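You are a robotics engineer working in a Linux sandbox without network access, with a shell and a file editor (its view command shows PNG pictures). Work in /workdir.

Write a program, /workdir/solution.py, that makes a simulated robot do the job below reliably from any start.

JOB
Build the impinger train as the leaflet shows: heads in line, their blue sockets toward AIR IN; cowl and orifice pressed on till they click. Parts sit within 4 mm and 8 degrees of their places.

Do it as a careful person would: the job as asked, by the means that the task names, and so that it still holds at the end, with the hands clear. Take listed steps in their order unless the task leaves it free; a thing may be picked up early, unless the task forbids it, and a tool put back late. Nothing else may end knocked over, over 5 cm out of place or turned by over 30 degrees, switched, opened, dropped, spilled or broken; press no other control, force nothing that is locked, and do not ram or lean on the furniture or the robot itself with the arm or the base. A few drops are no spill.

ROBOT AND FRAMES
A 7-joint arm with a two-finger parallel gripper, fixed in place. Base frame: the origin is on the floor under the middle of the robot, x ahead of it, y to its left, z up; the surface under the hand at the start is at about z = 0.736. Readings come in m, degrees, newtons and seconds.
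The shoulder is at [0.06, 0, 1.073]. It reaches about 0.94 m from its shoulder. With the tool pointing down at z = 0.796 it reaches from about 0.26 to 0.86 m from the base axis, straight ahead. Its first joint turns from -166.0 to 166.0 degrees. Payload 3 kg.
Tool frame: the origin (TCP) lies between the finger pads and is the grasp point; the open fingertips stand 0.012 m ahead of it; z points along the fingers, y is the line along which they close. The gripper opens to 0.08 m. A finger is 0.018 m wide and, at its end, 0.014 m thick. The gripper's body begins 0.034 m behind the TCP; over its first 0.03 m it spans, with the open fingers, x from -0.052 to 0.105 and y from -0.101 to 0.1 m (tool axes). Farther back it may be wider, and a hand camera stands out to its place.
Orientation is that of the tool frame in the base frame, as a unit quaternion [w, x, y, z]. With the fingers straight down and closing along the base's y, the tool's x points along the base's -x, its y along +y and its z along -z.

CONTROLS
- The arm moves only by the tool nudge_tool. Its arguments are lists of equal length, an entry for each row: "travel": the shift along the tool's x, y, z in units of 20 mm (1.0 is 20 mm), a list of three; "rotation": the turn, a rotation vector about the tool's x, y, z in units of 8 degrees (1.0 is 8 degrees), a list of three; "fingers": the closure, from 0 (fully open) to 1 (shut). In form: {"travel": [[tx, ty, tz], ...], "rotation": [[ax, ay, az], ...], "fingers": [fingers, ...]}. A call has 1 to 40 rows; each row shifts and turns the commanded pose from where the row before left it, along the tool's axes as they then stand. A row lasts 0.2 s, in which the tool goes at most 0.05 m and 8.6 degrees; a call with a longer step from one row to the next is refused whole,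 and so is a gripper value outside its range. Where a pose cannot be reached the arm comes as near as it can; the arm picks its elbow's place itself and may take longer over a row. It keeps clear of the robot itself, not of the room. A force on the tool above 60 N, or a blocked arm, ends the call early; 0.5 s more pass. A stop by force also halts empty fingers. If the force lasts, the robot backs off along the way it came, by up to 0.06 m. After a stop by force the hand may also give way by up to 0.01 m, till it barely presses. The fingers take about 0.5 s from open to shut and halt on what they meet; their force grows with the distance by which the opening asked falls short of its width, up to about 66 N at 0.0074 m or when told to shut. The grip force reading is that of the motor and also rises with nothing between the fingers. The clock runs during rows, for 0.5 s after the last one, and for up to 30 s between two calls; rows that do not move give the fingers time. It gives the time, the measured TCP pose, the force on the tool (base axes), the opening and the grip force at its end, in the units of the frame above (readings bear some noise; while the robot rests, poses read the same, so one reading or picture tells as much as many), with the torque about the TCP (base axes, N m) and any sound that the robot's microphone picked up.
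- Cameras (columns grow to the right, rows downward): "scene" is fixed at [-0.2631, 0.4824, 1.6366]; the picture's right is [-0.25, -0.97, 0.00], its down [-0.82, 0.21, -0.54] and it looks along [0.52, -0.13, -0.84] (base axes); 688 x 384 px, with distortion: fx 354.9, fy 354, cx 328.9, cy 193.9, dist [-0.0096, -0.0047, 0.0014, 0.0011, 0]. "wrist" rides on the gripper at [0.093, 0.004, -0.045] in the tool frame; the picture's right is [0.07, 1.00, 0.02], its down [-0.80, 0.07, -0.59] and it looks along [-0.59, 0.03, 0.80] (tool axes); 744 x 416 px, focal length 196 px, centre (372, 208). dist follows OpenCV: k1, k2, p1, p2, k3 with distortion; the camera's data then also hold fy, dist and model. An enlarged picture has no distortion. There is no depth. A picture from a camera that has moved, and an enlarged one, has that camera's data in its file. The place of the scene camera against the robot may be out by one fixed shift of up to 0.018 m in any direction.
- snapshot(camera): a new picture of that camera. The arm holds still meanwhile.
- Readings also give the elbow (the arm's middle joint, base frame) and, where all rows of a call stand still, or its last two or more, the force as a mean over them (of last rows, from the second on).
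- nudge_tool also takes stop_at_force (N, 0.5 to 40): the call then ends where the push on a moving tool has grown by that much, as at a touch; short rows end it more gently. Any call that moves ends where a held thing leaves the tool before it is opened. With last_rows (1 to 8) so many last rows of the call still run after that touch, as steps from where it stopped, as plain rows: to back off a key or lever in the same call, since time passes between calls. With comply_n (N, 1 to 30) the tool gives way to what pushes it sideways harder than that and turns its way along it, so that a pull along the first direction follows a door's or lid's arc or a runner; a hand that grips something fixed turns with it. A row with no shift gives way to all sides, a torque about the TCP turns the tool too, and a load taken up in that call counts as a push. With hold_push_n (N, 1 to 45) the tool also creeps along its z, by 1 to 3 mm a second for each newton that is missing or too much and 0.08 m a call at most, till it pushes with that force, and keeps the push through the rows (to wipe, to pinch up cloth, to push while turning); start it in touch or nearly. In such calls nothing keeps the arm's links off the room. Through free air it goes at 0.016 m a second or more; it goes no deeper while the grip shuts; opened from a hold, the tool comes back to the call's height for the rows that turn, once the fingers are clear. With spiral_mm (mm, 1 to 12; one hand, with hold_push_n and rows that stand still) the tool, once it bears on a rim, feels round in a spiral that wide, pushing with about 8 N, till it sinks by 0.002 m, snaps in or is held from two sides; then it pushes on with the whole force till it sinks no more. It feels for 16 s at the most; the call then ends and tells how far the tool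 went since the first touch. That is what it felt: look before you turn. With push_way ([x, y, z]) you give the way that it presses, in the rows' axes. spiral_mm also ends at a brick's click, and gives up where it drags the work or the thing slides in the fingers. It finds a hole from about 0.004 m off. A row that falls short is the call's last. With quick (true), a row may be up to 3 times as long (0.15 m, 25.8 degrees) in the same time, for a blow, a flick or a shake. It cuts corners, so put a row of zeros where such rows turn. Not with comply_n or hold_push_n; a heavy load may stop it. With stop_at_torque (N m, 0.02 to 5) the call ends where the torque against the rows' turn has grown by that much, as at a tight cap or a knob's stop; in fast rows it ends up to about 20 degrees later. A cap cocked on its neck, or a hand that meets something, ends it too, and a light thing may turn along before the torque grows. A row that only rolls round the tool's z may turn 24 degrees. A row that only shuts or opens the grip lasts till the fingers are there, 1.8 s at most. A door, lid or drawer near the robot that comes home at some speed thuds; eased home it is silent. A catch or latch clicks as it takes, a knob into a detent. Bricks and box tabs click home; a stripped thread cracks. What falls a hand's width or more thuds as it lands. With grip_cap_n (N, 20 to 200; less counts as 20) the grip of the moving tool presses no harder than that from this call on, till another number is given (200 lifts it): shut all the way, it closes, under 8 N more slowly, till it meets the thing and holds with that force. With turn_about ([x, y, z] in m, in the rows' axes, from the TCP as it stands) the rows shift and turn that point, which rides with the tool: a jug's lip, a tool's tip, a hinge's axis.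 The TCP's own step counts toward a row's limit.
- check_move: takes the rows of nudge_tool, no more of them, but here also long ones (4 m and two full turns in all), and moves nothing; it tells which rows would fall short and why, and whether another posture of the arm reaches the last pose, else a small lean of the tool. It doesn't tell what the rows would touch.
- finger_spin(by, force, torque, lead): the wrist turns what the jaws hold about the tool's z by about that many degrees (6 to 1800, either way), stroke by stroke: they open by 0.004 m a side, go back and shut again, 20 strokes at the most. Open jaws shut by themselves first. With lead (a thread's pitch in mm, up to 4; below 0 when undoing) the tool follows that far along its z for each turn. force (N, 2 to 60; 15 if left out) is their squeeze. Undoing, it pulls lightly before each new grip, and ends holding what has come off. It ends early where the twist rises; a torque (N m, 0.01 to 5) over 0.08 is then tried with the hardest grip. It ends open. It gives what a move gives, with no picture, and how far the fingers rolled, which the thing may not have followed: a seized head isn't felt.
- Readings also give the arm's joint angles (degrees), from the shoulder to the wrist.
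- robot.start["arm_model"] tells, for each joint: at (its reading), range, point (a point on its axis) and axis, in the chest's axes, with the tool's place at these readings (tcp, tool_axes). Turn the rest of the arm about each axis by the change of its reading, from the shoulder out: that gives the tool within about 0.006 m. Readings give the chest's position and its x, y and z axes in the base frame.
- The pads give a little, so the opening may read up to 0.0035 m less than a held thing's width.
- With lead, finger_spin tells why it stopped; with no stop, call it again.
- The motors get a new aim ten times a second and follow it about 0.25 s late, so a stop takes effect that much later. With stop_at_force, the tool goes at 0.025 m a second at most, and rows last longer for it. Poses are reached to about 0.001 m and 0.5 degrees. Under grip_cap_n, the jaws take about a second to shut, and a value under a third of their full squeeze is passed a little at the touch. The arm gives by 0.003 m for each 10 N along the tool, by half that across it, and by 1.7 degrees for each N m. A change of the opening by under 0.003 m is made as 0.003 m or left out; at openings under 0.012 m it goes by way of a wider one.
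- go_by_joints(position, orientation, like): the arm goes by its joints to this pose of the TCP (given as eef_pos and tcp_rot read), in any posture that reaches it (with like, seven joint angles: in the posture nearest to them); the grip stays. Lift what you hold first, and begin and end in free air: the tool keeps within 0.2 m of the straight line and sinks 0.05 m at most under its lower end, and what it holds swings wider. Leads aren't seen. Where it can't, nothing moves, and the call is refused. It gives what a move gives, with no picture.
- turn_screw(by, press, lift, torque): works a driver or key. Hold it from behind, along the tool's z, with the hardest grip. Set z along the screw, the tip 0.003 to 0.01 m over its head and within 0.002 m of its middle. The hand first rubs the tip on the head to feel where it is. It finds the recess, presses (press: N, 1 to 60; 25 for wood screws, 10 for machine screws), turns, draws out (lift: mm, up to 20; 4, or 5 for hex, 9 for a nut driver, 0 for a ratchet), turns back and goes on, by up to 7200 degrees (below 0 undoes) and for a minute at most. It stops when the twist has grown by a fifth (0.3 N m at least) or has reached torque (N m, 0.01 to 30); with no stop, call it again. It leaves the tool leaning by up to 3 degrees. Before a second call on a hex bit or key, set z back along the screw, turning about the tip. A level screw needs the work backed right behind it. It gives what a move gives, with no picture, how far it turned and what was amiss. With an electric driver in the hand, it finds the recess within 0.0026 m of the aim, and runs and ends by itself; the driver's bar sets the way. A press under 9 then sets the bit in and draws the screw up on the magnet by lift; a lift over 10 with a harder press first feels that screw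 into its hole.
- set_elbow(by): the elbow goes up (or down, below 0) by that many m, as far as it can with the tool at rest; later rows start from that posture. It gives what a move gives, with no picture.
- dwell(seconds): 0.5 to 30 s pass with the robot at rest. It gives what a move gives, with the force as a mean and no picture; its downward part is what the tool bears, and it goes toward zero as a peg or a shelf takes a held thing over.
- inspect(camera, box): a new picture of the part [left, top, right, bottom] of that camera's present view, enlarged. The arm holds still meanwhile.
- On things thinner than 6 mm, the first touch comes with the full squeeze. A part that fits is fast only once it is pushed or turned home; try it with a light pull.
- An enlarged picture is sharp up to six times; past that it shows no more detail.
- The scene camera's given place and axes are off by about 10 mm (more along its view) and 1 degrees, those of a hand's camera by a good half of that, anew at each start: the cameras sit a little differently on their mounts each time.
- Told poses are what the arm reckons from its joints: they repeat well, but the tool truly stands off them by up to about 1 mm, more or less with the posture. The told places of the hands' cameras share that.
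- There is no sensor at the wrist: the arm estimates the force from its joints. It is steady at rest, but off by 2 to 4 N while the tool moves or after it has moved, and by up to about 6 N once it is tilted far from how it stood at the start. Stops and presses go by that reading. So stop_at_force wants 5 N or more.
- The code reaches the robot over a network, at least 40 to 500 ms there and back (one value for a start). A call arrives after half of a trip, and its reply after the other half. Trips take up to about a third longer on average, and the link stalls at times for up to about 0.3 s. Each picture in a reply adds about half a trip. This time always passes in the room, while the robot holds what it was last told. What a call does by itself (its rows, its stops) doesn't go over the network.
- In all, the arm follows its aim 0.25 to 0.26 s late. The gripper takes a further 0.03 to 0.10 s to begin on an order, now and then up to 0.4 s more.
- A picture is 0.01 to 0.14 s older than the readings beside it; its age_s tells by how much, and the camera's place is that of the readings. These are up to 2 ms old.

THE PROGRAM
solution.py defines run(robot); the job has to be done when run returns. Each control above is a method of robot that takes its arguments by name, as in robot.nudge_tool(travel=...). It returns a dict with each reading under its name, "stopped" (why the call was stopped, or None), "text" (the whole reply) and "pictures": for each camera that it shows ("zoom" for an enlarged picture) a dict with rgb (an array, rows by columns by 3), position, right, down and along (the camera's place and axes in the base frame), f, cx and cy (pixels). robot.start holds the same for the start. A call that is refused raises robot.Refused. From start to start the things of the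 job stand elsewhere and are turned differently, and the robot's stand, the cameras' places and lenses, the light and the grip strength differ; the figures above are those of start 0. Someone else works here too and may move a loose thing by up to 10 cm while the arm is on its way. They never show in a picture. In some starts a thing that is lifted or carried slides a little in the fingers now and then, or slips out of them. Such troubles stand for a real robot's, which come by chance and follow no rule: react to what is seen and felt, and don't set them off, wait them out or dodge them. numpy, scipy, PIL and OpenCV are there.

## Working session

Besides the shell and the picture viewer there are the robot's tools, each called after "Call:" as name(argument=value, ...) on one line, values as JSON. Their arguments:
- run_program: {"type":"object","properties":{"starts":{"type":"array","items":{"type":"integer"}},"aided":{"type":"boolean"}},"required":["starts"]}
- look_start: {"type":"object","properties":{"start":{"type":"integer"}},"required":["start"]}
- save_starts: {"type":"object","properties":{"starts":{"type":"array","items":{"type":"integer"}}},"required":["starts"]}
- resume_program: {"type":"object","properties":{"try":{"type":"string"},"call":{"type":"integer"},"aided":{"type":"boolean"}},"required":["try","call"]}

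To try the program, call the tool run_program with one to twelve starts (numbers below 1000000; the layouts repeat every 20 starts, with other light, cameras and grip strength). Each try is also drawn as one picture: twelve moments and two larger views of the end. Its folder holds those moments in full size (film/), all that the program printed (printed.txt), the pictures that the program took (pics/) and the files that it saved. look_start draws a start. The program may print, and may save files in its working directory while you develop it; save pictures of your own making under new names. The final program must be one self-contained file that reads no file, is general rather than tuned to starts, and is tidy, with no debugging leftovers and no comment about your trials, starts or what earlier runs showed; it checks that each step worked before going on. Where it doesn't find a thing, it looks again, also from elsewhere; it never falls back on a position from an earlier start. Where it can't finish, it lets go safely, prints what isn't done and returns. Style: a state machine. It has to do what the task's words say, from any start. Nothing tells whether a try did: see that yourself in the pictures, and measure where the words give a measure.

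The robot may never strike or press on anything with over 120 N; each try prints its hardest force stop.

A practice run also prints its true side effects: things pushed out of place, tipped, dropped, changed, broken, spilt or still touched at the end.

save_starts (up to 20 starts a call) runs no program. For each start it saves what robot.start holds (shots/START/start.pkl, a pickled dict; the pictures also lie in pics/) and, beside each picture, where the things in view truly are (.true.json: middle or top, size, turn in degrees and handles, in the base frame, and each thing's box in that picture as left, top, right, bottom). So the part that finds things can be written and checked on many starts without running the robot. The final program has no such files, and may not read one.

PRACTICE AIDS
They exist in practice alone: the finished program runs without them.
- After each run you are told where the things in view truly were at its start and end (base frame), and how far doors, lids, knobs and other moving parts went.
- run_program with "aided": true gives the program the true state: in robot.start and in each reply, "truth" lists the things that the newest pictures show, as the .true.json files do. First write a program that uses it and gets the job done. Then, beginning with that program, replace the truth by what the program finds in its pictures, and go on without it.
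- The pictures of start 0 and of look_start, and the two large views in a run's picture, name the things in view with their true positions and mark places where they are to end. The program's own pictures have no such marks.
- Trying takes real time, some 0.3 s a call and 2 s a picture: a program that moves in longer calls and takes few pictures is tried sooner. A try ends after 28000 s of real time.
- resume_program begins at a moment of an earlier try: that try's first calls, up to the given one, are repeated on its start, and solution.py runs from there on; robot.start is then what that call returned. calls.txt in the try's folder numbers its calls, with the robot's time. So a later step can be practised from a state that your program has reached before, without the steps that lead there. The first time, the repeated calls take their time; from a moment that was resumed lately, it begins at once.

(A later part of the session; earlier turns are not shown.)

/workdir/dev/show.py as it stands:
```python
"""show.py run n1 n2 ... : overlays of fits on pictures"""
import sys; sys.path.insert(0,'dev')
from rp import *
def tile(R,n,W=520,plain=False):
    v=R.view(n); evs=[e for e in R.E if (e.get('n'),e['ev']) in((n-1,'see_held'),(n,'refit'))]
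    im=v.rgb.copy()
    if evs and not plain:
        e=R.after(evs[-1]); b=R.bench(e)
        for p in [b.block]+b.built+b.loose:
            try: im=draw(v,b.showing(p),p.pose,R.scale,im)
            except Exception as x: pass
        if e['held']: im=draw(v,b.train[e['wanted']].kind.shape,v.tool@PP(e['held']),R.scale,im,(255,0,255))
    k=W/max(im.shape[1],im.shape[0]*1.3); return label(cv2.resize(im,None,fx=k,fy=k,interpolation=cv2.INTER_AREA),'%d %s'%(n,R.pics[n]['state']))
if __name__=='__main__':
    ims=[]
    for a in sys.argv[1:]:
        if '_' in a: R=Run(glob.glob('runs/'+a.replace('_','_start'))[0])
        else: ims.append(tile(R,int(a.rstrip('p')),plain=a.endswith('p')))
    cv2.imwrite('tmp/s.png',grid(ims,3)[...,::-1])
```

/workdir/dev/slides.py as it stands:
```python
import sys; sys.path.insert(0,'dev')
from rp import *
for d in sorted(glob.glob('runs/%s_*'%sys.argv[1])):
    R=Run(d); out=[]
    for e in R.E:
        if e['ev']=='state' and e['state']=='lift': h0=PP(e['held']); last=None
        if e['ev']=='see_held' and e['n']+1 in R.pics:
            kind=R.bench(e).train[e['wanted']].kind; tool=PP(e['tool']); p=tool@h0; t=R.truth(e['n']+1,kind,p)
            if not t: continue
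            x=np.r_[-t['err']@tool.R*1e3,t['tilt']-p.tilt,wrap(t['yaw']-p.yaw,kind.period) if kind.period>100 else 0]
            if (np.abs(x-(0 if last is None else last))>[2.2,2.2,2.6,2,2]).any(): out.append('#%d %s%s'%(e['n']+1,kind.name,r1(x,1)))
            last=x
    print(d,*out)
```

Call:
run_program(starts=[23,26,27,28,29,31,32,33,34,35,36,37], aided=true)

```text
start 23: the program ran to its end; ended at 669 s after 446 calls; force stops 0; side effects: none; picture: runs/011_start23/film.png
truly, at the start (base frame, m): impinger bottle middle [0.306, 0.485, 0.784], turned -72.0 degrees; impinger head middle [0.604, 0.465, 0.807], turned 120.0 degrees; impinger bottle middle [0.353, 0.303, 0.784], turned -77.0 degrees; impinger head middle [0.617, 0.408, 0.807], turned 142.0 degrees; impinger bottle middle [0.494, 0.371, 0.784], turned -101.0 degrees; impinger head middle [0.63, 0.351, 0.807], turned -162.0 degrees; impinger bottle middle [0.416, 0.237, 0.784], turned -90.0 degrees; impinger head middle [0.643, 0.294, 0.807], turned -76.0 degrees; amber link tube middle [0.506, -0.06, 0.764], turned 105.0 degrees; amber link tube middle [0.526, -0.136, 0.764], turned -76.0 degrees; amber link tube middle [0.547, -0.211, 0.764], turned 105.0 degrees; inlet filter cassette middle [0.571, -0.034, 0.765], turned 18.0 degrees; drying tube middle [0.602, -0.145, 0.778], turned 102.0 degrees; inlet cowl middle [0.595, -0.103, 0.769], turned 7.0 degrees; brass orifice middle [0.617, -0.2, 0.763], turned -133.0 degrees; cooling block middle [0.523, 0.192, 0.757], turned -76.0 degrees
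truly, at the end (base frame, m): impinger bottle middle [0.498, 0.287, 0.79], turned -87.0 degrees; impinger head middle [0.498, 0.287, 0.814], turned -75.0 degrees; impinger bottle middle [0.515, 0.224, 0.79], turned -92.0 degrees; impinger head middle [0.515, 0.224, 0.814], turned -76.0 degrees; impinger bottle middle [0.532, 0.159, 0.79], turned -86.0 degrees; impinger head middle [0.532, 0.159, 0.814], turned -76.0 degrees; impinger bottle middle [0.548, 0.094, 0.79], turned -106.0 degrees; impinger head middle [0.548, 0.094, 0.814], turned -76.0 degrees; amber link tube middle [0.507, 0.256, 0.883], turned -75.0 degrees; amber link tube middle [0.524, 0.191, 0.883], turned 105.0 degrees; amber link tube middle [0.54, 0.126, 0.883], turned -77.0 degrees; inlet filter cassette middle [0.495, 0.299, 0.883], turned 138.0 degrees; drying tube middle [0.551, 0.081, 0.896], turned 120.0 degrees; inlet cowl middle [0.495, 0.299, 0.915], turned 68.0 degrees; brass orifice middle [0.551, 0.081, 0.942], turned -106.0 degrees; impinger head stand middle [0.624, 0.38, 0.784], turned -77.0 degrees
The impinger train is built.
again: [('approach', 13, 3), ('pick', 13, 3), ('recover', 13, 2)]

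start 26: the program ran to its end; ended at 791 s after 430 calls; force stops 0; side effects: none; picture: runs/011_start26/film.png
truly, at the start (base frame, m): impinger bottle middle [0.319, 0.445, 0.791], turned -59.0 degrees; impinger head middle [0.538, 0.49, 0.814], turned -87.0 degrees; impinger bottle middle [0.413, 0.354, 0.791], turned -80.0 degrees; impinger head middle [0.571, 0.44, 0.814], turned 15.0 degrees; impinger bottle middle [0.441, 0.215, 0.791], turned -114.0 degrees; impinger head middle [0.603, 0.391, 0.814], turned -51.0 degrees; impinger bottle middle [0.384, 0.257, 0.791], turned -98.0 degrees; impinger head middle [0.635, 0.341, 0.814], turned 172.0 degrees; amber link tube middle [0.545, -0.101, 0.772], turned 81.0 degrees; amber link tube middle [0.533, -0.178, 0.772], turned 81.0 degrees; amber link tube middle [0.521, -0.256, 0.772], turned 81.0 degrees; inlet filter cassette middle [0.616, -0.104, 0.772], turned -102.0 degrees; drying tube middle [0.598, -0.218, 0.785], turned 22.0 degrees; inlet cowl middle [0.607, -0.172, 0.776], turned 81.0 degrees; brass orifice middle [0.59, -0.275, 0.77], turned -105.0 degrees; fittings holder middle [0.568, -0.184, 0.753], turned -99.0 degrees
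truly, at the end (base frame, m): impinger bottle middle [0.531, 0.244, 0.798], turned -95.0 degrees; impinger head middle [0.531, 0.244, 0.821], turned -97.0 degrees; impinger bottle middle [0.524, 0.177, 0.798], turned -115.0 degrees; impinger head middle [0.524, 0.178, 0.821], turned -96.0 degrees; impinger bottle middle [0.509, 0.044, 0.798], turned -121.0 degrees; impinger head middle [0.517, 0.111, 0.821], turned -97.0 degrees; impinger bottle middle [0.516, 0.111, 0.798], turned -120.0 degrees; impinger head middle [0.509, 0.044, 0.821], turned -96.0 degrees; amber link tube middle [0.528, 0.211, 0.89], turned 84.0 degrees; amber link tube middle [0.521, 0.145, 0.89], turned -96.0 degrees; amber link tube middle [0.513, 0.078, 0.89], turned -96.0 degrees; inlet filter cassette middle [0.533, 0.256, 0.891], turned -32.0 degrees; drying tube middle [0.507, 0.032, 0.904], turned 45.0 degrees; inlet cowl middle [0.533, 0.256, 0.923], turned 135.0 degrees; brass orifice middle [0.507, 0.032, 0.951], turned -43.0 degrees; cooling block middle [0.519, 0.144, 0.764], turned -96.0 degrees
The impinger train is built.
again: []

start 27: the program ran to its end; ended at 709 s after 438 calls; force stops 0; side effects: none; picture: runs/011_start27/film.png
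truly, at the start (base frame, m): impinger bottle middle [0.167, 0.556, 0.787], turned -73.0 degrees; impinger head middle [0.286, 0.694, 0.813], turned -171.0 degrees; impinger bottle middle [0.213, 0.614, 0.787], turned -74.0 degrees; impinger head middle [0.336, 0.654, 0.813], turned -42.0 degrees; impinger bottle middle [0.215, 0.394, 0.787], turned -47.0 degrees; impinger head middle [0.385, 0.615, 0.813], turned 141.0 degrees; impinger bottle middle [0.286, 0.495, 0.787], turned -54.0 degrees; impinger head middle [0.435, 0.575, 0.813], turned 10.0 degrees; amber link tube middle [0.566, 0.067, 0.766], turned 146.0 degrees; amber link tube middle [0.636, 0.02, 0.766], turned 146.0 degrees; amber link tube middle [0.707, -0.027, 0.766], turned 146.0 degrees; inlet filter cassette middle [0.601, 0.135, 0.767], turned -133.0 degrees; drying tube middle [0.705, 0.066, 0.781], turned 30.0 degrees; inlet cowl middle [0.655, 0.092, 0.771], turned 159.0 degrees; brass orifice middle [0.756, 0.032, 0.764], turned -48.0 degrees; cooling block middle [0.407, 0.313, 0.759], turned -19.0 degrees
truly, at the end (base frame, m): impinger bottle middle [0.374, 0.325, 0.795], turned -124.0 degrees; impinger head middle [0.306, 0.349, 0.82], turned -20.0 degrees; impinger bottle middle [0.306, 0.349, 0.795], turned -108.0 degrees; impinger head middle [0.374, 0.324, 0.82], turned -19.0 degrees; impinger bottle middle [0.509, 0.277, 0.795], turned -82.0 degrees; impinger head middle [0.442, 0.301, 0.82], turned -20.0 degrees; impinger bottle middle [0.442, 0.301, 0.795], turned -104.0 degrees; impinger head middle [0.509, 0.277, 0.82], turned -18.0 degrees; amber link tube middle [0.34, 0.337, 0.894], turned 160.0 degrees; amber link tube middle [0.408, 0.313, 0.894], turned 162.0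 degrees; amber link tube middle [0.476, 0.288, 0.894], turned 160.0 degrees; inlet filter cassette middle [0.294, 0.354, 0.894], turned -152.0 degrees; drying tube middle [0.522, 0.273, 0.909], turned 57.0 degrees; inlet cowl middle [0.294, 0.354, 0.929], turned 168.0 degrees; brass orifice middle [0.522, 0.273, 0.959], turned -19.0 degrees; cooling block middle [0.407, 0.313, 0.759], turned -19.0 degrees
The impinger train is built.
again: []

start 28: the program ran to its end; ended at 687 s after 422 calls; force stops 0; side effects: none; picture: runs/011_start28/film.png
truly, at the start (base frame, m): impinger bottle middle [0.336, 0.568, 0.796], turned -116.0 degrees; impinger head middle [0.465, 0.573, 0.819], turned 104.0 degrees; impinger bottle middle [0.328, 0.444, 0.796], turned -90.0 degrees; impinger head middle [0.501, 0.526, 0.819], turned -14.0 degrees; impinger bottle middle [0.338, 0.36, 0.796], turned -114.0 degrees; impinger head middle [0.537, 0.48, 0.819], turned -98.0 degrees; impinger bottle middle [0.37, 0.255, 0.796], turned -58.0 degrees; impinger head middle [0.573, 0.433, 0.819], turned -151.0 degrees; amber link tube middle [0.469, -0.053, 0.776], turned 88.0 degrees; amber link tube middle [0.466, -0.131, 0.776], turned 88.0 degrees; amber link tube middle [0.463, -0.21, 0.776], turned 88.0 degrees; inlet filter cassette middle [0.54, -0.049, 0.777], turned -4.0 degrees; drying tube middle [0.535, -0.164, 0.79], turned -89.0 degrees; inlet cowl middle [0.524, -0.128, 0.781], turned 55.0 degrees; brass orifice middle [0.533, -0.22, 0.775], turned -28.0 degrees; fittings holder middle [0.501, -0.133, 0.758], turned -92.0 degrees
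truly, at the end (base frame, m): impinger bottle middle [0.483, 0.241, 0.803], turned -149.0 degrees; impinger head middle [0.483, 0.241, 0.826], turned -62.0 degrees; impinger bottle middle [0.512, 0.181, 0.803], turned -95.0 degrees; impinger head middle [0.512, 0.181, 0.826], turned -63.0 degrees; impinger bottle middle [0.54, 0.121, 0.803], turned -178.0 degrees; impinger head middle [0.541, 0.122, 0.826], turned -64.0 degrees; impinger bottle middle [0.569, 0.061, 0.803], turned -91.0 degrees; impinger head middle [0.569, 0.061, 0.826], turned -63.0 degrees; amber link tube middle [0.498, 0.212, 0.895], turned 114.0 degrees; amber link tube middle [0.527, 0.151, 0.895], turned -66.0 degrees; amber link tube middle [0.555, 0.091, 0.895], turned 115.0 degrees; inlet filter cassette middle [0.478, 0.252, 0.895], turned 52.0 degrees; drying tube middle [0.576, 0.05, 0.909], turned -62.0 degrees; inlet cowl middle [0.524, -0.128, 0.781], turned 55.0 degrees; brass orifice middle [0.533, -0.219, 0.775], turned -19.0 degrees; fittings holder middle [0.501, -0.132, 0.758], turned -92.0 degrees
Not done: approach orifice, cowl
again: [('approach', 13, 9), ('pick', 13, 8), ('recover', 13, 8)]

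start 29: the program ran to its end; ended at 625 s after 412 calls; force stops 0; side effects: none; picture: runs/011_start29/film.png
truly, at the start (base frame, m): impinger bottle middle [0.026, 0.66, 0.789], turned -84.0 degrees; impinger head middle [0.153, 0.796, 0.814], turned -36.0 degrees; impinger bottle middle [0.091, 0.492, 0.789], turned -26.0 degrees; impinger head middle [0.183, 0.739, 0.814], turned 133.0 degrees; impinger bottle middle [0.16, 0.459, 0.789], turned -55.0 degrees; impinger head middle [0.213, 0.681, 0.814], turned -176.0 degrees; impinger bottle middle [0.161, 0.575, 0.789], turned -18.0 degrees; impinger head middle [0.244, 0.624, 0.814], turned -71.0 degrees; amber link tube middle [0.419, 0.147, 0.767], turned 158.0 degrees; amber link tube middle [0.499, 0.114, 0.767], turned 158.0 degrees; amber link tube middle [0.579, 0.082, 0.767], turned -23.0 degrees; inlet filter cassette middle [0.44, 0.222, 0.767], turned -21.0 degrees; drying tube middle [0.558, 0.175, 0.783], turned -5.0 degrees; inlet cowl middle [0.493, 0.213, 0.772], turned -158.0 degrees; brass orifice middle [0.616, 0.151, 0.765], turned -136.0 degrees; cooling block middle [0.382, 0.397, 0.759], turned 12.0 degrees
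truly, at the end (base frame, m): impinger bottle middle [0.274, 0.373, 0.796], turned -117.0 degrees; impinger head middle [0.274, 0.374, 0.822], turned 12.0 degrees; impinger bottle middle [0.346, 0.389, 0.796], turned -59.0 degrees; impinger head middle [0.346, 0.39, 0.822], turned 12.0 degrees; impinger bottle middle [0.49, 0.421, 0.796], turned -103.0 degrees; impinger head middle [0.418, 0.405, 0.822], turned 12.0 degrees; impinger bottle middle [0.418, 0.405, 0.796], turned -20.0 degrees; impinger head middle [0.49, 0.421, 0.822], turned 12.0 degrees; amber link tube middle [0.31, 0.382, 0.898], turned -166.0 degrees; amber link tube middle [0.383, 0.398, 0.898], turned -169.0 degrees; amber link tube middle [0.454, 0.413, 0.898], turned 12.0 degrees; inlet filter cassette middle [0.26, 0.37, 0.898], turned -23.0 degrees; drying tube middle [0.504, 0.424, 0.913], turned 23.0 degrees; inlet cowl middle [0.26, 0.37, 0.933], turned -130.0 degrees; brass orifice middle [0.504, 0.424, 0.964], turned -109.0 degrees; cooling block middle [0.382, 0.397, 0.759], turned 12.0 degrees
The impinger train is built.
again: []

start 31: the program ran to its end; ended at 659 s after 462 calls; force stops 1, the hardest at 60 N; side effects: none; picture: runs/011_start31/film.png
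truly, at the start (base frame, m): impinger bottle middle [0.343, 0.455, 0.796], turned -57.0 degrees; impinger head middle [0.555, 0.531, 0.82], turned 162.0 degrees; impinger bottle middle [0.4, 0.362, 0.796], turned -49.0 degrees; impinger head middle [0.55, 0.472, 0.82], turned -62.0 degrees; impinger bottle middle [0.426, 0.427, 0.796], turned -47.0 degrees; impinger head middle [0.546, 0.412, 0.82], turned 179.0 degrees; impinger bottle middle [0.337, 0.2, 0.796], turned -106.0 degrees; impinger head middle [0.541, 0.353, 0.82], turned 80.0 degrees; amber link tube middle [0.555, -0.097, 0.777], turned 120.0 degrees; amber link tube middle [0.595, -0.166, 0.777], turned 120.0 degrees; amber link tube middle [0.635, -0.234, 0.777], turned 120.0 degrees; inlet filter cassette middle [0.613, -0.054, 0.777], turned -179.0 degrees; drying tube middle [0.672, -0.155, 0.791], turned -143.0 degrees; inlet cowl middle [0.632, -0.105, 0.782], turned -95.0 degrees; brass orifice middle [0.701, -0.205, 0.775], turned 140.0 degrees; cooling block middle [0.513, 0.101, 0.77], turned -113.0 degrees
truly, at the end (base frame, m): impinger bottle middle [0.553, 0.194, 0.803], turned -96.0 degrees; impinger head middle [0.553, 0.193, 0.827], turned -114.0 degrees; impinger bottle middle [0.5, 0.07, 0.803], turned -87.0 degrees; impinger head middle [0.527, 0.132, 0.827], turned -113.0 degrees; impinger bottle middle [0.527, 0.132, 0.803], turned -41.0 degrees; impinger head middle [0.501, 0.07, 0.827], turned -114.0 degrees; impinger bottle middle [0.474, 0.008, 0.803], turned -144.0 degrees; impinger head middle [0.474, 0.008, 0.827], turned -112.0 degrees; amber link tube middle [0.54, 0.163, 0.897], turned 68.0 degrees; amber link tube middle [0.515, 0.101, 0.897], turned -113.0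 degrees; amber link tube middle [0.487, 0.039, 0.897], turned -113.0 degrees; inlet filter cassette middle [0.558, 0.205, 0.897], turned -113.0 degrees; drying tube middle [0.47, -0.004, 0.911], turned -137.0 degrees; inlet cowl middle [0.558, 0.205, 0.93], turned -60.0 degrees; brass orifice middle [0.47, -0.004, 0.958], turned 135.0 degrees; cooling block middle [0.513, 0.101, 0.77], turned -113.0 degrees
The impinger train is built.
again: [('approach', 13, 3), ('pick', 13, 3), ('recover', 13, 2), ('carry', 14, 2), ('align', 14, 2)]

start 32: the program ran to its end; ended at 421 s after 265 calls; force stops 0; side effects: imp head is still touched; picture: runs/011_start32/film.png
truly, at the start (base frame, m): impinger bottle middle [0.135, 0.724, 0.789], turned -35.0 degrees; impinger head middle [0.196, 0.776, 0.813], turned 172.0 degrees; impinger bottle middle [0.208, 0.458, 0.789], turned -75.0 degrees; impinger head middle [0.241, 0.739, 0.813], turned -135.0 degrees; impinger bottle middle [0.133, 0.522, 0.789], turned -45.0 degrees; impinger head middle [0.287, 0.701, 0.813], turned 110.0 degrees; impinger bottle middle [0.261, 0.563, 0.789], turned -103.0 degrees; impinger head middle [0.333, 0.663, 0.813], turned 62.0 degrees; amber link tube middle [0.555, 0.157, 0.77], turned 171.0 degrees; amber link tube middle [0.633, 0.145, 0.77], turned 171.0 degrees; amber link tube middle [0.711, 0.132, 0.77], turned 171.0 degrees; inlet filter cassette middle [0.559, 0.229, 0.77], turned 116.0 degrees; drying tube middle [0.674, 0.21, 0.784], turned -101.0 degrees; inlet cowl middle [0.595, 0.204, 0.774], turned -108.0 degrees; brass orifice middle [0.73, 0.201, 0.768], turned -47.0 degrees; cooling block middle [0.43, 0.367, 0.762], turned -4.0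 degrees
truly, at the end (base frame, m): impinger bottle middle [0.33, 0.375, 0.796], turned -24.0 degrees; impinger head middle [0.195, 0.776, 0.813], turned 172.0 degrees; impinger bottle middle [0.53, 0.36, 0.796], turned -110.0 degrees; impinger head middle [0.396, 0.371, 0.919], turned -4.0 degrees; impinger bottle middle [0.397, 0.37, 0.796], turned -79.0 degrees; impinger head middle [0.463, 0.364, 0.82], turned -5.0 degrees; impinger bottle middle [0.463, 0.364, 0.796], turned -137.0 degrees; impinger head middle [0.53, 0.36, 0.82], turned -4.0 degrees; amber link tube middle [0.555, 0.157, 0.77], turned 171.0 degrees; amber link tube middle [0.633, 0.145, 0.77], turned 171.0 degrees; amber link tube middle [0.711, 0.132, 0.77], turned 171.0 degrees; inlet filter cassette middle [0.559, 0.229, 0.77], turned 116.0 degrees; drying tube middle [0.674, 0.21, 0.784], turned -101.0 degrees; inlet cowl middle [0.595, 0.204, 0.774], turned -108.0 degrees; brass orifice middle [0.73, 0.201, 0.768], turned -47.0 degrees; cooling block middle [0.43, 0.367, 0.762], turned -4.0 degrees
Not done: carry head, head, link, link, link, drying tube, cassette, orifice, cowl
again: [('survey', None, 2), ('take_stock', None, 2), ('carry', 5, 2), ('align', 5, 2), ('carry', 6, 9), ('align', 6, 8)]

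start 33: the program ran to its end; ended at 183 s after 113 calls; force stops 0; side effects: imp bottle is still touched; picture: runs/011_start33/film.png
truly, at the start (base frame, m): impinger bottle middle [0.353, 0.333, 0.782], turned -62.0 degrees; impinger head middle [0.568, 0.499, 0.806], turned 137.0 degrees; impinger bottle middle [0.442, 0.4, 0.782], turned -122.0 degrees; impinger head middle [0.554, 0.44, 0.806], turned -93.0 degrees; impinger bottle middle [0.419, 0.319, 0.782], turned -78.0 degrees; impinger head middle [0.54, 0.381, 0.806], turned -50.0 degrees; impinger bottle middle [0.362, 0.195, 0.782], turned -46.0 degrees; impinger head middle [0.526, 0.322, 0.806], turned 144.0 degrees; amber link tube middle [0.53, -0.231, 0.762], turned 123.0 degrees; amber link tube middle [0.574, -0.299, 0.762], turned 123.0 degrees; amber link tube middle [0.618, -0.367, 0.762], turned 123.0 degrees; inlet filter cassette middle [0.587, -0.185, 0.763], turned -81.0 degrees; drying tube middle [0.652, -0.285, 0.777], turned -115.0 degrees; inlet cowl middle [0.607, -0.248, 0.767], turned 12.0 degrees; brass orifice middle [0.684, -0.334, 0.761], turned 135.0 degrees; cooling block middle [0.557, 0.048, 0.755], turned -80.0 degrees
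truly, at the end (base frame, m): impinger bottle middle [0.353, 0.333, 0.782], turned -62.0 degrees; impinger head middle [0.568, 0.499, 0.806], turned 137.0 degrees; impinger bottle middle [0.442, 0.4, 0.782], turned -122.0 degrees; impinger head middle [0.554, 0.44, 0.806], turned -93.0 degrees; impinger bottle middle [0.563, 0.014, 0.86], turned -144.0 degrees; impinger head middle [0.54, 0.381, 0.806], turned -50.0 degrees; impinger bottle middle [0.575, -0.053, 0.789], turned -81.0 degrees; impinger head middle [0.526, 0.322, 0.806], turned 144.0 degrees; amber link tube middle [0.53, -0.231, 0.762], turned 123.0 degrees; amber link tube middle [0.574, -0.299, 0.762], turned 123.0 degrees; amber link tube middle [0.618, -0.367, 0.762], turned 123.0 degrees; inlet filter cassette middle [0.587, -0.185, 0.763], turned -81.0 degrees; drying tube middle [0.652, -0.285, 0.777], turned -115.0 degrees; inlet cowl middle [0.607, -0.248, 0.767], turned 12.0 degrees; brass orifice middle [0.684, -0.334, 0.761], turned 135.0 degrees; cooling block middle [0.557, 0.048, 0.755], turned -80.0 degrees
Not done: carry bottle, bottle, bottle, head, head, head, head, link, link, link, drying tube, cassette, orifice, cowl
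again: [('carry', 1, 9), ('align', 1, 8), ('recover', 1, 8)]

start 34: the program ran to its end; ended at 320 s after 185 calls; force stops 0; side effects: imp head is still touched; picture: runs/011_start34/film.png
truly, at the start (base frame, m): impinger bottle middle [0.202, 0.485, 0.794], turned -48.0 degrees; impinger head middle [0.291, 0.749, 0.817], turned 15.0 degrees; impinger bottle middle [0.087, 0.5, 0.794], turned -27.0 degrees; impinger head middle [0.306, 0.692, 0.817], turned -165.0 degrees; impinger bottle middle [0.211, 0.4, 0.794], turned -54.0 degrees; impinger head middle [0.32, 0.635, 0.817], turned 50.0 degrees; impinger bottle middle [0.28, 0.39, 0.794], turned -54.0 degrees; impinger head middle [0.335, 0.578, 0.817], turned -62.0 degrees; amber link tube middle [0.584, 0.116, 0.774], turned 116.0 degrees; amber link tube middle [0.619, 0.046, 0.774], turned 118.0 degrees; amber link tube middle [0.654, -0.025, 0.774], turned 116.0 degrees; inlet filter cassette middle [0.643, 0.155, 0.775], turned -79.0 degrees; drying tube middle [0.695, 0.051, 0.788], turned -69.0 degrees; inlet cowl middle [0.657, 0.094, 0.779], turned 176.0 degrees; brass orifice middle [0.72, 0.0, 0.773], turned 38.0 degrees; cooling block middle [0.448, 0.294, 0.767], turned -2.0 degrees
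truly, at the end (base frame, m): impinger bottle middle [0.416, 0.295, 0.801], turned -80.0 degrees; impinger head middle [0.291, 0.749, 0.817], turned 15.0 degrees; impinger bottle middle [0.349, 0.296, 0.801], turned -74.0 degrees; impinger head middle [0.306, 0.692, 0.817], turned -165.0 degrees; impinger bottle middle [0.482, 0.293, 0.801], turned -87.0 degrees; impinger head middle [0.32, 0.635, 0.817], turned 50.0 degrees; impinger bottle middle [0.549, 0.291, 0.801], turned -57.0 degrees; impinger head middle [0.552, 0.29, 0.922], turned -1.0 degrees; amber link tube middle [0.584, 0.116, 0.774], turned 116.0 degrees; amber link tube middle [0.619, 0.046, 0.774], turned 118.0 degrees; amber link tube middle [0.654, -0.025, 0.774], turned 116.0 degrees; inlet filter cassette middle [0.643, 0.155, 0.775], turned -79.0 degrees; drying tube middle [0.695, 0.051, 0.788], turned -69.0 degrees; inlet cowl middle [0.657, 0.094, 0.779], turned 176.0 degrees; brass orifice middle [0.72, 0.0, 0.773], turned 38.0 degrees; cooling block middle [0.448, 0.294, 0.767], turned -2.0 degrees
Not done: carry head, head, head, head, link, link, link, drying tube, cassette, orifice, cowl
again: [('carry', 4, 9), ('align', 4, 8)]

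start 35: the program ran to its end; ended at 684 s after 466 calls; force stops 0; side effects: none; picture: runs/011_start35/film.png
truly, at the start (base frame, m): impinger bottle middle [0.091, 0.678, 0.777], turned -81.0 degrees; impinger head middle [0.337, 0.7, 0.8], turned -67.0 degrees; impinger bottle middle [0.279, 0.62, 0.777], turned -60.0 degrees; impinger head middle [0.366, 0.65, 0.8], turned -68.0 degrees; impinger bottle middle [0.302, 0.547, 0.777], turned -64.0 degrees; impinger head middle [0.396, 0.6, 0.8], turned 40.0 degrees; impinger bottle middle [0.182, 0.456, 0.777], turned -47.0 degrees; impinger head middle [0.425, 0.55, 0.8], turned -67.0 degrees; amber link tube middle [0.475, 0.09, 0.757], turned 147.0 degrees; amber link tube middle [0.541, 0.048, 0.757], turned 147.0 degrees; amber link tube middle [0.606, 0.006, 0.757], turned 147.0 degrees; inlet filter cassette middle [0.507, 0.153, 0.758], turned -152.0 degrees; drying tube middle [0.603, 0.091, 0.771], turned 93.0 degrees; inlet cowl middle [0.534, 0.103, 0.762], turned 111.0 degrees; cooling block middle [0.353, 0.375, 0.75], turned -49.0 degrees; impinger head stand middle [0.381, 0.625, 0.777], turned -59.0 degrees
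truly, at the end (base frame, m): impinger bottle middle [0.289, 0.449, 0.783], turned -101.0 degrees; impinger head middle [0.289, 0.449, 0.807], turned -52.0 degrees; impinger bottle middle [0.332, 0.4, 0.783], turned -20.0 degrees; impinger head middle [0.331, 0.4, 0.807], turned -51.0 degrees; impinger bottle middle [0.417, 0.3, 0.783], turned -69.0 degrees; impinger head middle [0.375, 0.35, 0.807], turned -51.0 degrees; impinger bottle middle [0.375, 0.35, 0.783], turned -52.0 degrees; impinger head middle [0.417, 0.3, 0.807], turned -49.0 degrees; amber link tube middle [0.31, 0.425, 0.875], turned -47.0 degrees; amber link tube middle [0.353, 0.375, 0.875], turned -48.0 degrees; amber link tube middle [0.396, 0.325, 0.875], turned -50.0 degrees; inlet filter cassette middle [0.281, 0.459, 0.875], turned -21.0 degrees; drying tube middle [0.427, 0.288, 0.889], turned 115.0 degrees; inlet cowl middle [0.281, 0.459, 0.906], turned -163.0 degrees; brass orifice middle [0.43, 0.285, 0.934], turned -122.0 degrees; cooling block middle [0.353, 0.375, 0.75], turned -49.0 degrees
The impinger train is built.
again: [('carry', 14, 3), ('align', 14, 3), ('insert', 14, 3)]

start 36: the program ran to its end; ended at 778 s after 431 calls; force stops 0; side effects: none; picture: runs/011_start36/film.png
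truly, at the start (base frame, m): impinger bottle middle [0.478, 0.547, 0.784], turned -87.0 degrees; impinger head middle [0.6, 0.551, 0.807], turned 95.0 degrees; impinger bottle middle [0.319, 0.392, 0.784], turned -72.0 degrees; impinger head middle [0.607, 0.494, 0.807], turned -59.0 degrees; impinger bottle middle [0.436, 0.408, 0.784], turned -65.0 degrees; impinger head middle [0.614, 0.437, 0.807], turned -99.0 degrees; impinger bottle middle [0.431, 0.246, 0.784], turned -58.0 degrees; impinger head middle [0.621, 0.38, 0.807], turned -167.0 degrees; amber link tube middle [0.453, -0.149, 0.765], turned 82.0 degrees; amber link tube middle [0.443, -0.226, 0.765], turned 82.0 degrees; amber link tube middle [0.433, -0.302, 0.765], turned 82.0 degrees; inlet filter cassette middle [0.523, -0.151, 0.765], turned -14.0 degrees; drying tube middle [0.508, -0.263, 0.778], turned -85.0 degrees; inlet cowl middle [0.495, -0.199, 0.769], turned -127.0 degrees; brass orifice middle [0.501, -0.319, 0.763], turned -13.0 degrees; fittings holder middle [0.477, -0.23, 0.746], turned -98.0 degrees
truly, at the end (base frame, m): impinger bottle middle [0.608, 0.198, 0.79], turned -97.0 degrees; impinger head middle [0.608, 0.198, 0.814], turned -100.0 degrees; impinger bottle middle [0.596, 0.133, 0.79], turned -112.0 degrees; impinger head middle [0.597, 0.133, 0.814], turned -101.0 degrees; impinger bottle middle [0.584, 0.068, 0.79], turned -105.0 degrees; impinger head middle [0.584, 0.067, 0.814], turned -99.0 degrees; impinger bottle middle [0.573, 0.004, 0.79], turned -84.0 degrees; impinger head middle [0.573, 0.003, 0.814], turned -100.0 degrees; amber link tube middle [0.602, 0.165, 0.881], turned -99.0 degrees; amber link tube middle [0.59, 0.1, 0.881], turned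 -101.0 degrees; amber link tube middle [0.579, 0.035, 0.881], turned -100.0 degrees; inlet filter cassette middle [0.61, 0.211, 0.881], turned 35.0 degrees; drying tube middle [0.571, -0.009, 0.895], turned -51.0 degrees; inlet cowl middle [0.61, 0.211, 0.913], turned -77.0 degrees; brass orifice middle [0.571, -0.009, 0.94], turned 19.0 degrees; cooling block middle [0.59, 0.101, 0.758], turned -100.0 degrees
The impinger train is built.
again: []

start 37: the program ran to its end; ended at 791 s after 473 calls; force stops 0; side effects: none; picture: runs/011_start37/film.png
truly, at the start (base frame, m): impinger bottle middle [0.448, 0.57, 0.781], turned -126.0 degrees; impinger head middle [0.592, 0.551, 0.804], turned 77.0 degrees; impinger bottle middle [0.336, 0.296, 0.781], turned -74.0 degrees; impinger head middle [0.611, 0.497, 0.804], turned -72.0 degrees; impinger bottle middle [0.47, 0.444, 0.781], turned -58.0 degrees; impinger head middle [0.63, 0.443, 0.804], turned 108.0 degrees; impinger bottle middle [0.491, 0.317, 0.781], turned -114.0 degrees; impinger head middle [0.649, 0.39, 0.804], turned 156.0 degrees; amber link tube middle [0.601, -0.136, 0.763], turned 103.0 degrees; amber link tube middle [0.618, -0.21, 0.763], turned 103.0 degrees; amber link tube middle [0.636, -0.284, 0.763], turned 103.0 degrees; inlet filter cassette middle [0.666, -0.113, 0.763], turned 20.0 degrees; drying tube middle [0.691, -0.222, 0.776], turned 58.0 degrees; inlet cowl middle [0.688, -0.173, 0.767], turned 52.0 degrees; brass orifice middle [0.704, -0.276, 0.761], turned -42.0 degrees; cooling block middle [0.545, 0.18, 0.756], turned -119.0 degrees
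truly, at the end (base frame, m): impinger bottle middle [0.592, 0.265, 0.788], turned -154.0 degrees; impinger head middle [0.592, 0.265, 0.811], turned -118.0 degrees; impinger bottle middle [0.53, 0.151, 0.788], turned -103.0 degrees; impinger head middle [0.561, 0.209, 0.811], turned -119.0 degrees; impinger bottle middle [0.561, 0.209, 0.788], turned -87.0 degrees; impinger head middle [0.53, 0.151, 0.811], turned -119.0 degrees; impinger bottle middle [0.498, 0.094, 0.788], turned -143.0 degrees; impinger head middle [0.498, 0.094, 0.811], turned -118.0 degrees; amber link tube middle [0.577, 0.237, 0.878], turned -119.0 degrees; amber link tube middle [0.546, 0.18, 0.878], turned -119.0 degrees; amber link tube middle [0.514, 0.123, 0.878], turned -119.0 degrees; inlet filter cassette middle [0.597, 0.276, 0.878], turned 82.0 degrees; drying tube middle [0.492, 0.083, 0.891], turned 89.0 degrees; inlet cowl middle [0.597, 0.276, 0.909], turned 99.0 degrees; brass orifice middle [0.492, 0.083, 0.936], turned -20.0 degrees; cooling block middle [0.545, 0.18, 0.756], turned -119.0 degrees
The impinger train is built.
again: [('carry', 4, 2), ('align', 4, 2), ('approach', 13, 2), ('pick', 13, 2)]
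```

```bash
cd /workdir; python3 dev/slides.py 011; grep -c snap runs/011*/log.txt | tr '\n' ' '; grep "thud\|left the\|REFUSED\|out of reach" runs/011*/log.txt | cut -c1-220; grep "STOP" runs/011*/log.txt | grep -v "touch\|snap" | cut -c1-260
```

```text
runs/011_start23 #241 link[0.0 0.3 0.6 -1.4 0.8] #267 link[-0.4 0.5 0.2 -1.3 1.7] #269 link[-0.4 0.3 0.1 0.8 1.7]
runs/011_start26
runs/011_start27
runs/011_start28 #291 link[0.6 -0.8 -1.7 -1.3 -0.3]
runs/011_start29
runs/011_start31
runs/011_start32
runs/011_start33
runs/011_start34
runs/011_start35 #437 cowl[-0.1 0.3 -0.4 3.9 0.0]
runs/011_start36 #262 link[-1.2 -0.4 -1.2 -1.1 0.6]
runs/011_start37
runs/011_start23/log.txt:2 runs/011_start26/log.txt:2 runs/011_start27/log.txt:2 runs/011_start28/log.txt:0 runs/011_start29/log.txt:2 runs/011_start31/log.txt:2 runs/011_start32/log.txt:0 runs/011_start33/log.txt:0 runs/011_start34/log.txt:0 runs/011_start35/log.txt:2 runs/011_start36/log.txt:2 runs/011_start37/log.txt:2 runs/011_start31/log.txt:   #355 STOP stopped in row 1: the force on the tool passed its limit at 60 N (the readings are from after the stop); the commanded pose is now the measured one | heard None F [-0.5 -1.1 0.7] w 6.6 [700.6 -204.5 789.6] 
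```

```bash
cd /workdir && cat > lg.sh <<'E'
# lg.sh run_start 'from pattern' lines
grep -v "feel False\|CHOOSE" runs/${1/_/_start}/log.txt | sed 's/stopped in row/row/; s/heard None //; s/^ *//' | cut -c1-${4:-140} | awk "/$2/{f=1} f" | head -${3:-30}
E
bash lg.sh 011_28 "APPROACH orifice" 16; echo; bash lg.sh 011_37 "APPROACH orifice" 14; echo;  bash lg.sh 011_33 "CARRY bottle 1" 9; echo; bash lg.sh 011_34 "CARRY head 4" 8; echo; bash lg.sh 011_32 "CARRY head 6" 8;  grep stock runs/011_start32/log.txt
```

```text
#350 t571 APPROACH orifice 13
#352 refit orifice True [0.69, 0.9] err [1.0 0.3 -1.3] tilt 0.0/0 dyaw 0.5 
#354 refit orifice True [0.87, 0.87] err [0.8 0.1 -1.3] tilt 0.0/0 dyaw -0.2 
#354 t580 PICK orifice 13
#357 grip 12.3
#357 t585 RECOVER orifice 13
#358 grip 20.2
#359 t589 APPROACH orifice 13
#361 refit orifice True [0.86, 0.86] err [0.5 -0.0 -1.3] tilt 0.1/0 dyaw -0.6 
#363 refit orifice True [0.86, 0.86] err [1.0 -0.2 -1.3] tilt 0.1/0 dyaw -0.2 
#363 t594 PICK orifice 13
#366 grip 12.2
#366 t599 RECOVER orifice 13
#367 grip 20.2
#368 t603 APPROACH orifice 13
#370 refit orifice True [0.87, 0.87] err [0.6 -0.3 -1.3] tilt 0.1/0 dyaw -0.2 

#352 t627 APPROACH orifice 13
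#354 refit orifice True [0.91, 0.92] err [-0.2 0.1 -0.5] tilt 0.0/0 dyaw -2.3 
#356 refit orifice True [0.92, 0.92] err [-0.2 0.3 -0.5] tilt 0.0/0 dyaw -0.4 
#356 t637 PICK orifice 13
#359 grip 13.6
#359 t643 RECOVER orifice 13
#360 grip 21.4
#361 t647 APPROACH orifice 13
#363 refit orifice True [0.92, 0.9] err [-0.0 0.1 -0.5] tilt 0.0/0 dyaw -0.1 
#365 refit orifice True [0.91, 0.91] err [-0.1 0.1 -0.5] tilt 0.0/0 dyaw 0.0 
#365 t652 PICK orifice 13
#368 grip 6.9
#368 t658 LIFT orifice 13
#369 t660 CARRY orifice 13

#65 t120 CARRY bottle 1
#67 held True [0.44, 0.45, 0.39] [1.4 0.0 -7.9] [-0.0 -0.1] err [0.6 0.5 -0.0] tilt 0.1/0
#68 refit cooling block True [0.96, 0.96] err [0.7 0.3 -0.7] tilt 0.0/0 dyaw -0.3 
#68 t125 ALIGN bottle 1
#70 held False [0.21, 0.22, 0.22] [1.4 0.0 -7.9] [-0.0 -0.1] err [0.4 -0.1 -0.1] tilt 0.1/0
#70 t128 RECOVER bottle 1
#71 t130 CARRY bottle 1
#73 held True [0.42, 0.43, 0.35] [1.4 -0.0 -7.9] [-0.0 -0.1] err [-0.2 0.2 0.0] tilt 0.0/0
#74 refit cooling block True [0.95, 0.95] err [0.8 0.5 -0.7] tilt 0.0/0 dyaw -0.3 

#137 t260 CARRY head 4
#139 held True [0.68, 0.68, 0.64] [-0.6 0.1 -12.1] [-0.1 0.2] err [-1.8 0.6 -0.6] tilt 0.2/0 dyaw -0.9
#140 refit bottle True [0.7, 0.69] err [-0.8 0.5 -1.3] tilt 0.0/0 seat [1.0 0.6 -0.1]
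#140 t265 ALIGN head 4
#142 held True [0.6, 0.6, 0.59] [-0.6 0.2 -12.2] [-0.0 0.2] err [-1.8 0.7 -1.2] tilt 0.1/0 dyaw -0.9
#143 refit bottle False [0.2, 0.2] err [-0.8 0.5 -1.3] tilt 0.0/0 seat [1.0 0.6 -0.1]
#143 t268 CARRY head 4
#145 held True [0.64, 0.64, 0.62] [-0.6 0.2 -12.1] [-0.1 0.3] err [-2.0 0.8 -1.6] tilt 0.1/0 dyaw -0.7

#217 t377 CARRY head 6
#219 held True [0.85, 0.85, 0.52] [0.1 0.8 -11.8] [-0.2 0.1] err [0.5 -1.1 0.2] tilt 0.4/1 dyaw 0.1
#220 refit bottle True [0.76, 0.76] err [-0.9 0.9 0.2] tilt 0.0/0 seat [-0.8 1.4 0.1]
#220 t382 ALIGN head 6
#222 held True [0.82, 0.82, 0.51] [0.1 0.8 -11.8] [-0.1 0.1] err [0.1 -0.8 0.1] tilt 0.2/1 dyaw 0.1
#223 refit bottle False [0.12, -0.04] err [-0.9 0.9 0.2] tilt 0.0/0 seat [-0.8 1.4 0.1]
#223 t385 CARRY head 6
#225 held True [0.85, 0.85, 0.54] [0.1 0.7 -11.8] [-0.2 0.1] err [0.2 -1.0 0.2] tilt 0.2/1 dyaw 0.1
   stock False 825 [('link', 552, 160, 0), ('link', 632, 148, 0), ('link', 708, 135, 0), ('head', 283, 702, 0), ('head', 330, 665, 0), ('dryi', 670, 213, 0), ('cowl', 595, 207, 0), ('cass', 557, 230, 0), ('head', 238, 740, 0), ('bott', 130, 523, 0), ('orif', 725, 205, 0), ('bott', 205, 457, 0), ('bott', 257, 563, 0)]
   stock True 1000 [('dryi', 672, 210, 0), ('head', 333, 665, 0), ('head', 285, 702, 0), ('link', 632, 145, 0), ('head', 240, 740, 0), ('head', 192, 778, 0), ('link', 710, 132, 0), ('link', 555, 158, 0), ('cass', 555, 230, 0), ('cowl', 592, 205, 0), ('orif', 732, 202, 0), ('bott', 260, 565, 0), ('bott', 208, 457, 0), ('bott', 132, 523, 0), ('bott', 135, 725, 0)]
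```

```bash
cd /workdir && python3 dev/show.py 011_34 143p 143 011_32 223p 223 011_33 70p 70 2>&1 | grep -v -i Warn; bash lg.sh 011_35 "INSERT orifice" 75 | grep -v "PICK\|LIFT\|grip"
```

```text
#359 t567 INSERT orifice 13
#365 STOP row 6: touch | F [-0.5 0.9 1.5] w 6.6 [428.3 291.2 950.0] 
#365 feel True off [-0.8 -0.2 -1.4] F [-0.5 0.9 1.5]
#365 t575 PRESS orifice 13
bear 2.2 off [0.4 -0.6 -1.5] F [-0.2 1.0 2.9] w 6.6
bear 3.7 off [0.1 -0.4 -1.4] F [0.3 1.2 4.4] w 6.6
bear 5.8 off [-0.2 0.2 -1.0] F [0.4 1.1 6.5] w 6.6
bear 5.7 off [-0.9 -0.4 -1.1] F [0.3 1.1 6.4] w 6.6
bear 8.0 off [-0.1 -0.3 -0.8] F [0.5 1.1 8.7] w 6.6
bear 10.1 off [-0.6 -0.1 -0.7] F [0.4 1.1 10.8] w 6.6
bear 10.2 off [-0.3 -0.3 -0.6] F [0.5 1.0 10.9] w 6.6
bear 11.8 off [0.3 0.1 -0.6] F [0.6 1.1 12.5] w 6.6
bear 13.8 off [0.2 -0.3 -0.5] F [0.8 1.0 14.5] w 6.6
bear 15.7 off [-0.4 0.1 -0.4] F [0.6 1.1 16.4] w 6.6
bear 15.7 off [-0.4 0.2 -0.4] F [0.7 1.1 16.4] w 6.6
bear 17.8 off [-0.5 0.1 -0.3] F [0.7 1.1 18.5] w 6.6
bear 19.7 off [0.1 -0.5 -0.3] F [0.7 0.8 20.4] w 6.6
bear 21.8 off [-0.5 -1.0 -0.3] F [0.6 1.1 22.5] w 6.6
bear 22.0 off [-0.5 -0.5 -0.3] F [0.8 1.3 22.7] w 6.6
bear 23.9 off [-0.5 -0.2 -0.3] F [0.8 1.4 24.6] w 6.6
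bear 25.7 off [-0.2 -0.5 -0.3] F [0.8 1.1 26.4] w 6.6
bear 27.8 off [-0.4 0.2 -0.2] F [0.8 1.4 28.5] w 6.6
bear 28.2 off [-0.2 -0.2 -0.2] F [0.8 1.3 28.9] w 6.6
bear 29.8 off [-0.3 -0.9 -0.1] F [1.0 1.3 30.5] w 6.6
bear 31.9 off [-0.5 -0.6 -0.0] F [1.1 1.7 32.6] w 6.6
#387 STOP None | heard snap F [1.8 0.8 32.8] w 6.6 [427.1 290.0 947.8] 
bear 32.1 off [-0.2 0.7 0.8] F [1.8 0.8 32.8] w 6.6
bear 30.2 off [-0.2 0.2 0.7] F [1.1 0.8 30.9] w 6.6
bear 26.2 off [0.1 0.3 0.6] F [1.5 0.9 26.9] w 6.6
bear 24.5 off [0.5 0.2 0.8] F [1.7 0.9 25.2] w 6.6
bear 22.3 off [0.4 0.6 0.7] F [1.5 1.0 23.0] w 6.6
bear 20.1 off [0.7 0.5 0.7] F [1.3 1.0 20.8] w 6.6
bear 18.3 off [0.3 0.4 0.7] F [1.1 1.0 19.0] w 6.6
bear 16.4 off [0.4 0.4 0.6] F [1.1 1.1 17.1] w 6.6
bear 14.5 off [0.6 0.5 0.5] F [1.1 1.1 15.2] w 6.6
bear 12.2 off [0.8 0.1 0.5] F [0.9 1.0 12.9] w 6.6
bear 8.4 off [0.5 0.2 0.3] F [0.7 1.2 9.1] w 6.6
bear 6.4 off [0.4 0.6 0.3] F [0.8 1.3 7.1] w 6.6
bear 4.1 off [0.9 -0.3 0.1] F [0.8 1.4 4.8] w 6.6
bear 2.6 off [0.7 0.9 -0.2] F [0.5 1.2 3.3] w 6.6
#400 t603 RELEASE orifice 13
#402 t606 VERIFY orifice 13
#404 refit orifice True [0.14, 0.63] err [2.2 1.8 0.3] tilt 8.7/0 dyaw 12.6 seat [-2.0 -0.7 -0.3]
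#404 t608 APPROACH cowl 14
#406 refit cowl True [0.71, 0.71] err [0.0 -0.7 0.1] tilt 0.0/0 
#408 refit cowl True [0.82, 0.82] err [-0.2 -0.5 0.1] tilt 0.1/0 
#412 t620 CARRY cowl 14
#414 held True [0.67, 0.67, 0.54] [0.1 -0.3 -9.1] [0.1 0.2] err [0.6 -0.4 -0.1] tilt 0.1/0
#415 refit cassette True [0.23, 0.46] err [2.5 1.9 -5.8] tilt 3.7/0 seat [1.2 0.5 -0.1]
#415 t628 ALIGN cowl 14
#417 held True [0.62, 0.62, 0.51] [0.1 -0.3 -9.1] [0.1 0.1] err [-0.1 -0.5 0.2] tilt 0.2/0
#418 refit cassette True [0.36, 0.44] err [1.8 3.4 -5.9] tilt 3.8/0 seat [1.2 4.6 -0.2]
#418 t630 INSERT cowl 14
#422 STOP row 7: touch | F [-0.9 0.1 4.1] w 29.1 [282.8 464.7 921.5] 
#422 feel True off [-0.5 -0.5 -9.6] F [-0.9 0.1 4.1]
#423 t638 CARRY cowl 14
#426 held True [0.67, 0.67, 0.51] [0.1 -0.3 -9.2] [0.1 0.1] err [0.4 -0.3 -0.2] tilt 0.2/0
#427 refit cassette True [-0.01, 0.35] err [0.2 0.1 -4.3] tilt 11.9/15 seat [-0.3 -10.1 -1.0]
#427 t641 ALIGN cowl 14
#429 held True [0.64, 0.64, 0.56] [0.1 -0.3 -9.1] [0.1 0.1] err [-0.0 -0.0 0.4] tilt 0.3/0
#430 refit cassette True [0.53, 0.54] err [0.9 2.1 -4.3] tilt 12.0/15 seat [0.0 -8.2 -1.0]
#430 t644 INSERT cowl 14
#434 STOP row 6: touch | F [-0.4 0.1 3.2] w 29.1 [281.0 451.6 917.5] 
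#434 feel True off [-0.0 -0.5 -6.5] F [-0.4 0.1 3.2]
#435 t652 CARRY cowl 14
#437 held True [0.49, 0.49, 0.71] [0.2 -0.3 -8.1] [0.1 -1.0] err [0.0 -0.1 -1.2] tilt 1.1/4
#438 refit cassette True [0.48, 0.5] err [1.3 0.6 -4.2] tilt 11.0/9 seat [0.3 -7.2 -0.9]
#438 t655 ALIGN cowl 14
#440 held True [0.48, 0.49, 0.66] [0.2 -0.3 -8.1] [0.1 -1.0] err [0.1 -0.2 -0.8] tilt 0.0/4
#441 refit cassette True [0.42, 0.52] err [0.1 1.5 -4.1] tilt 5.8/9 seat [-0.8 -4.2 -0.4]
#441 t657 INSERT cowl 14
```

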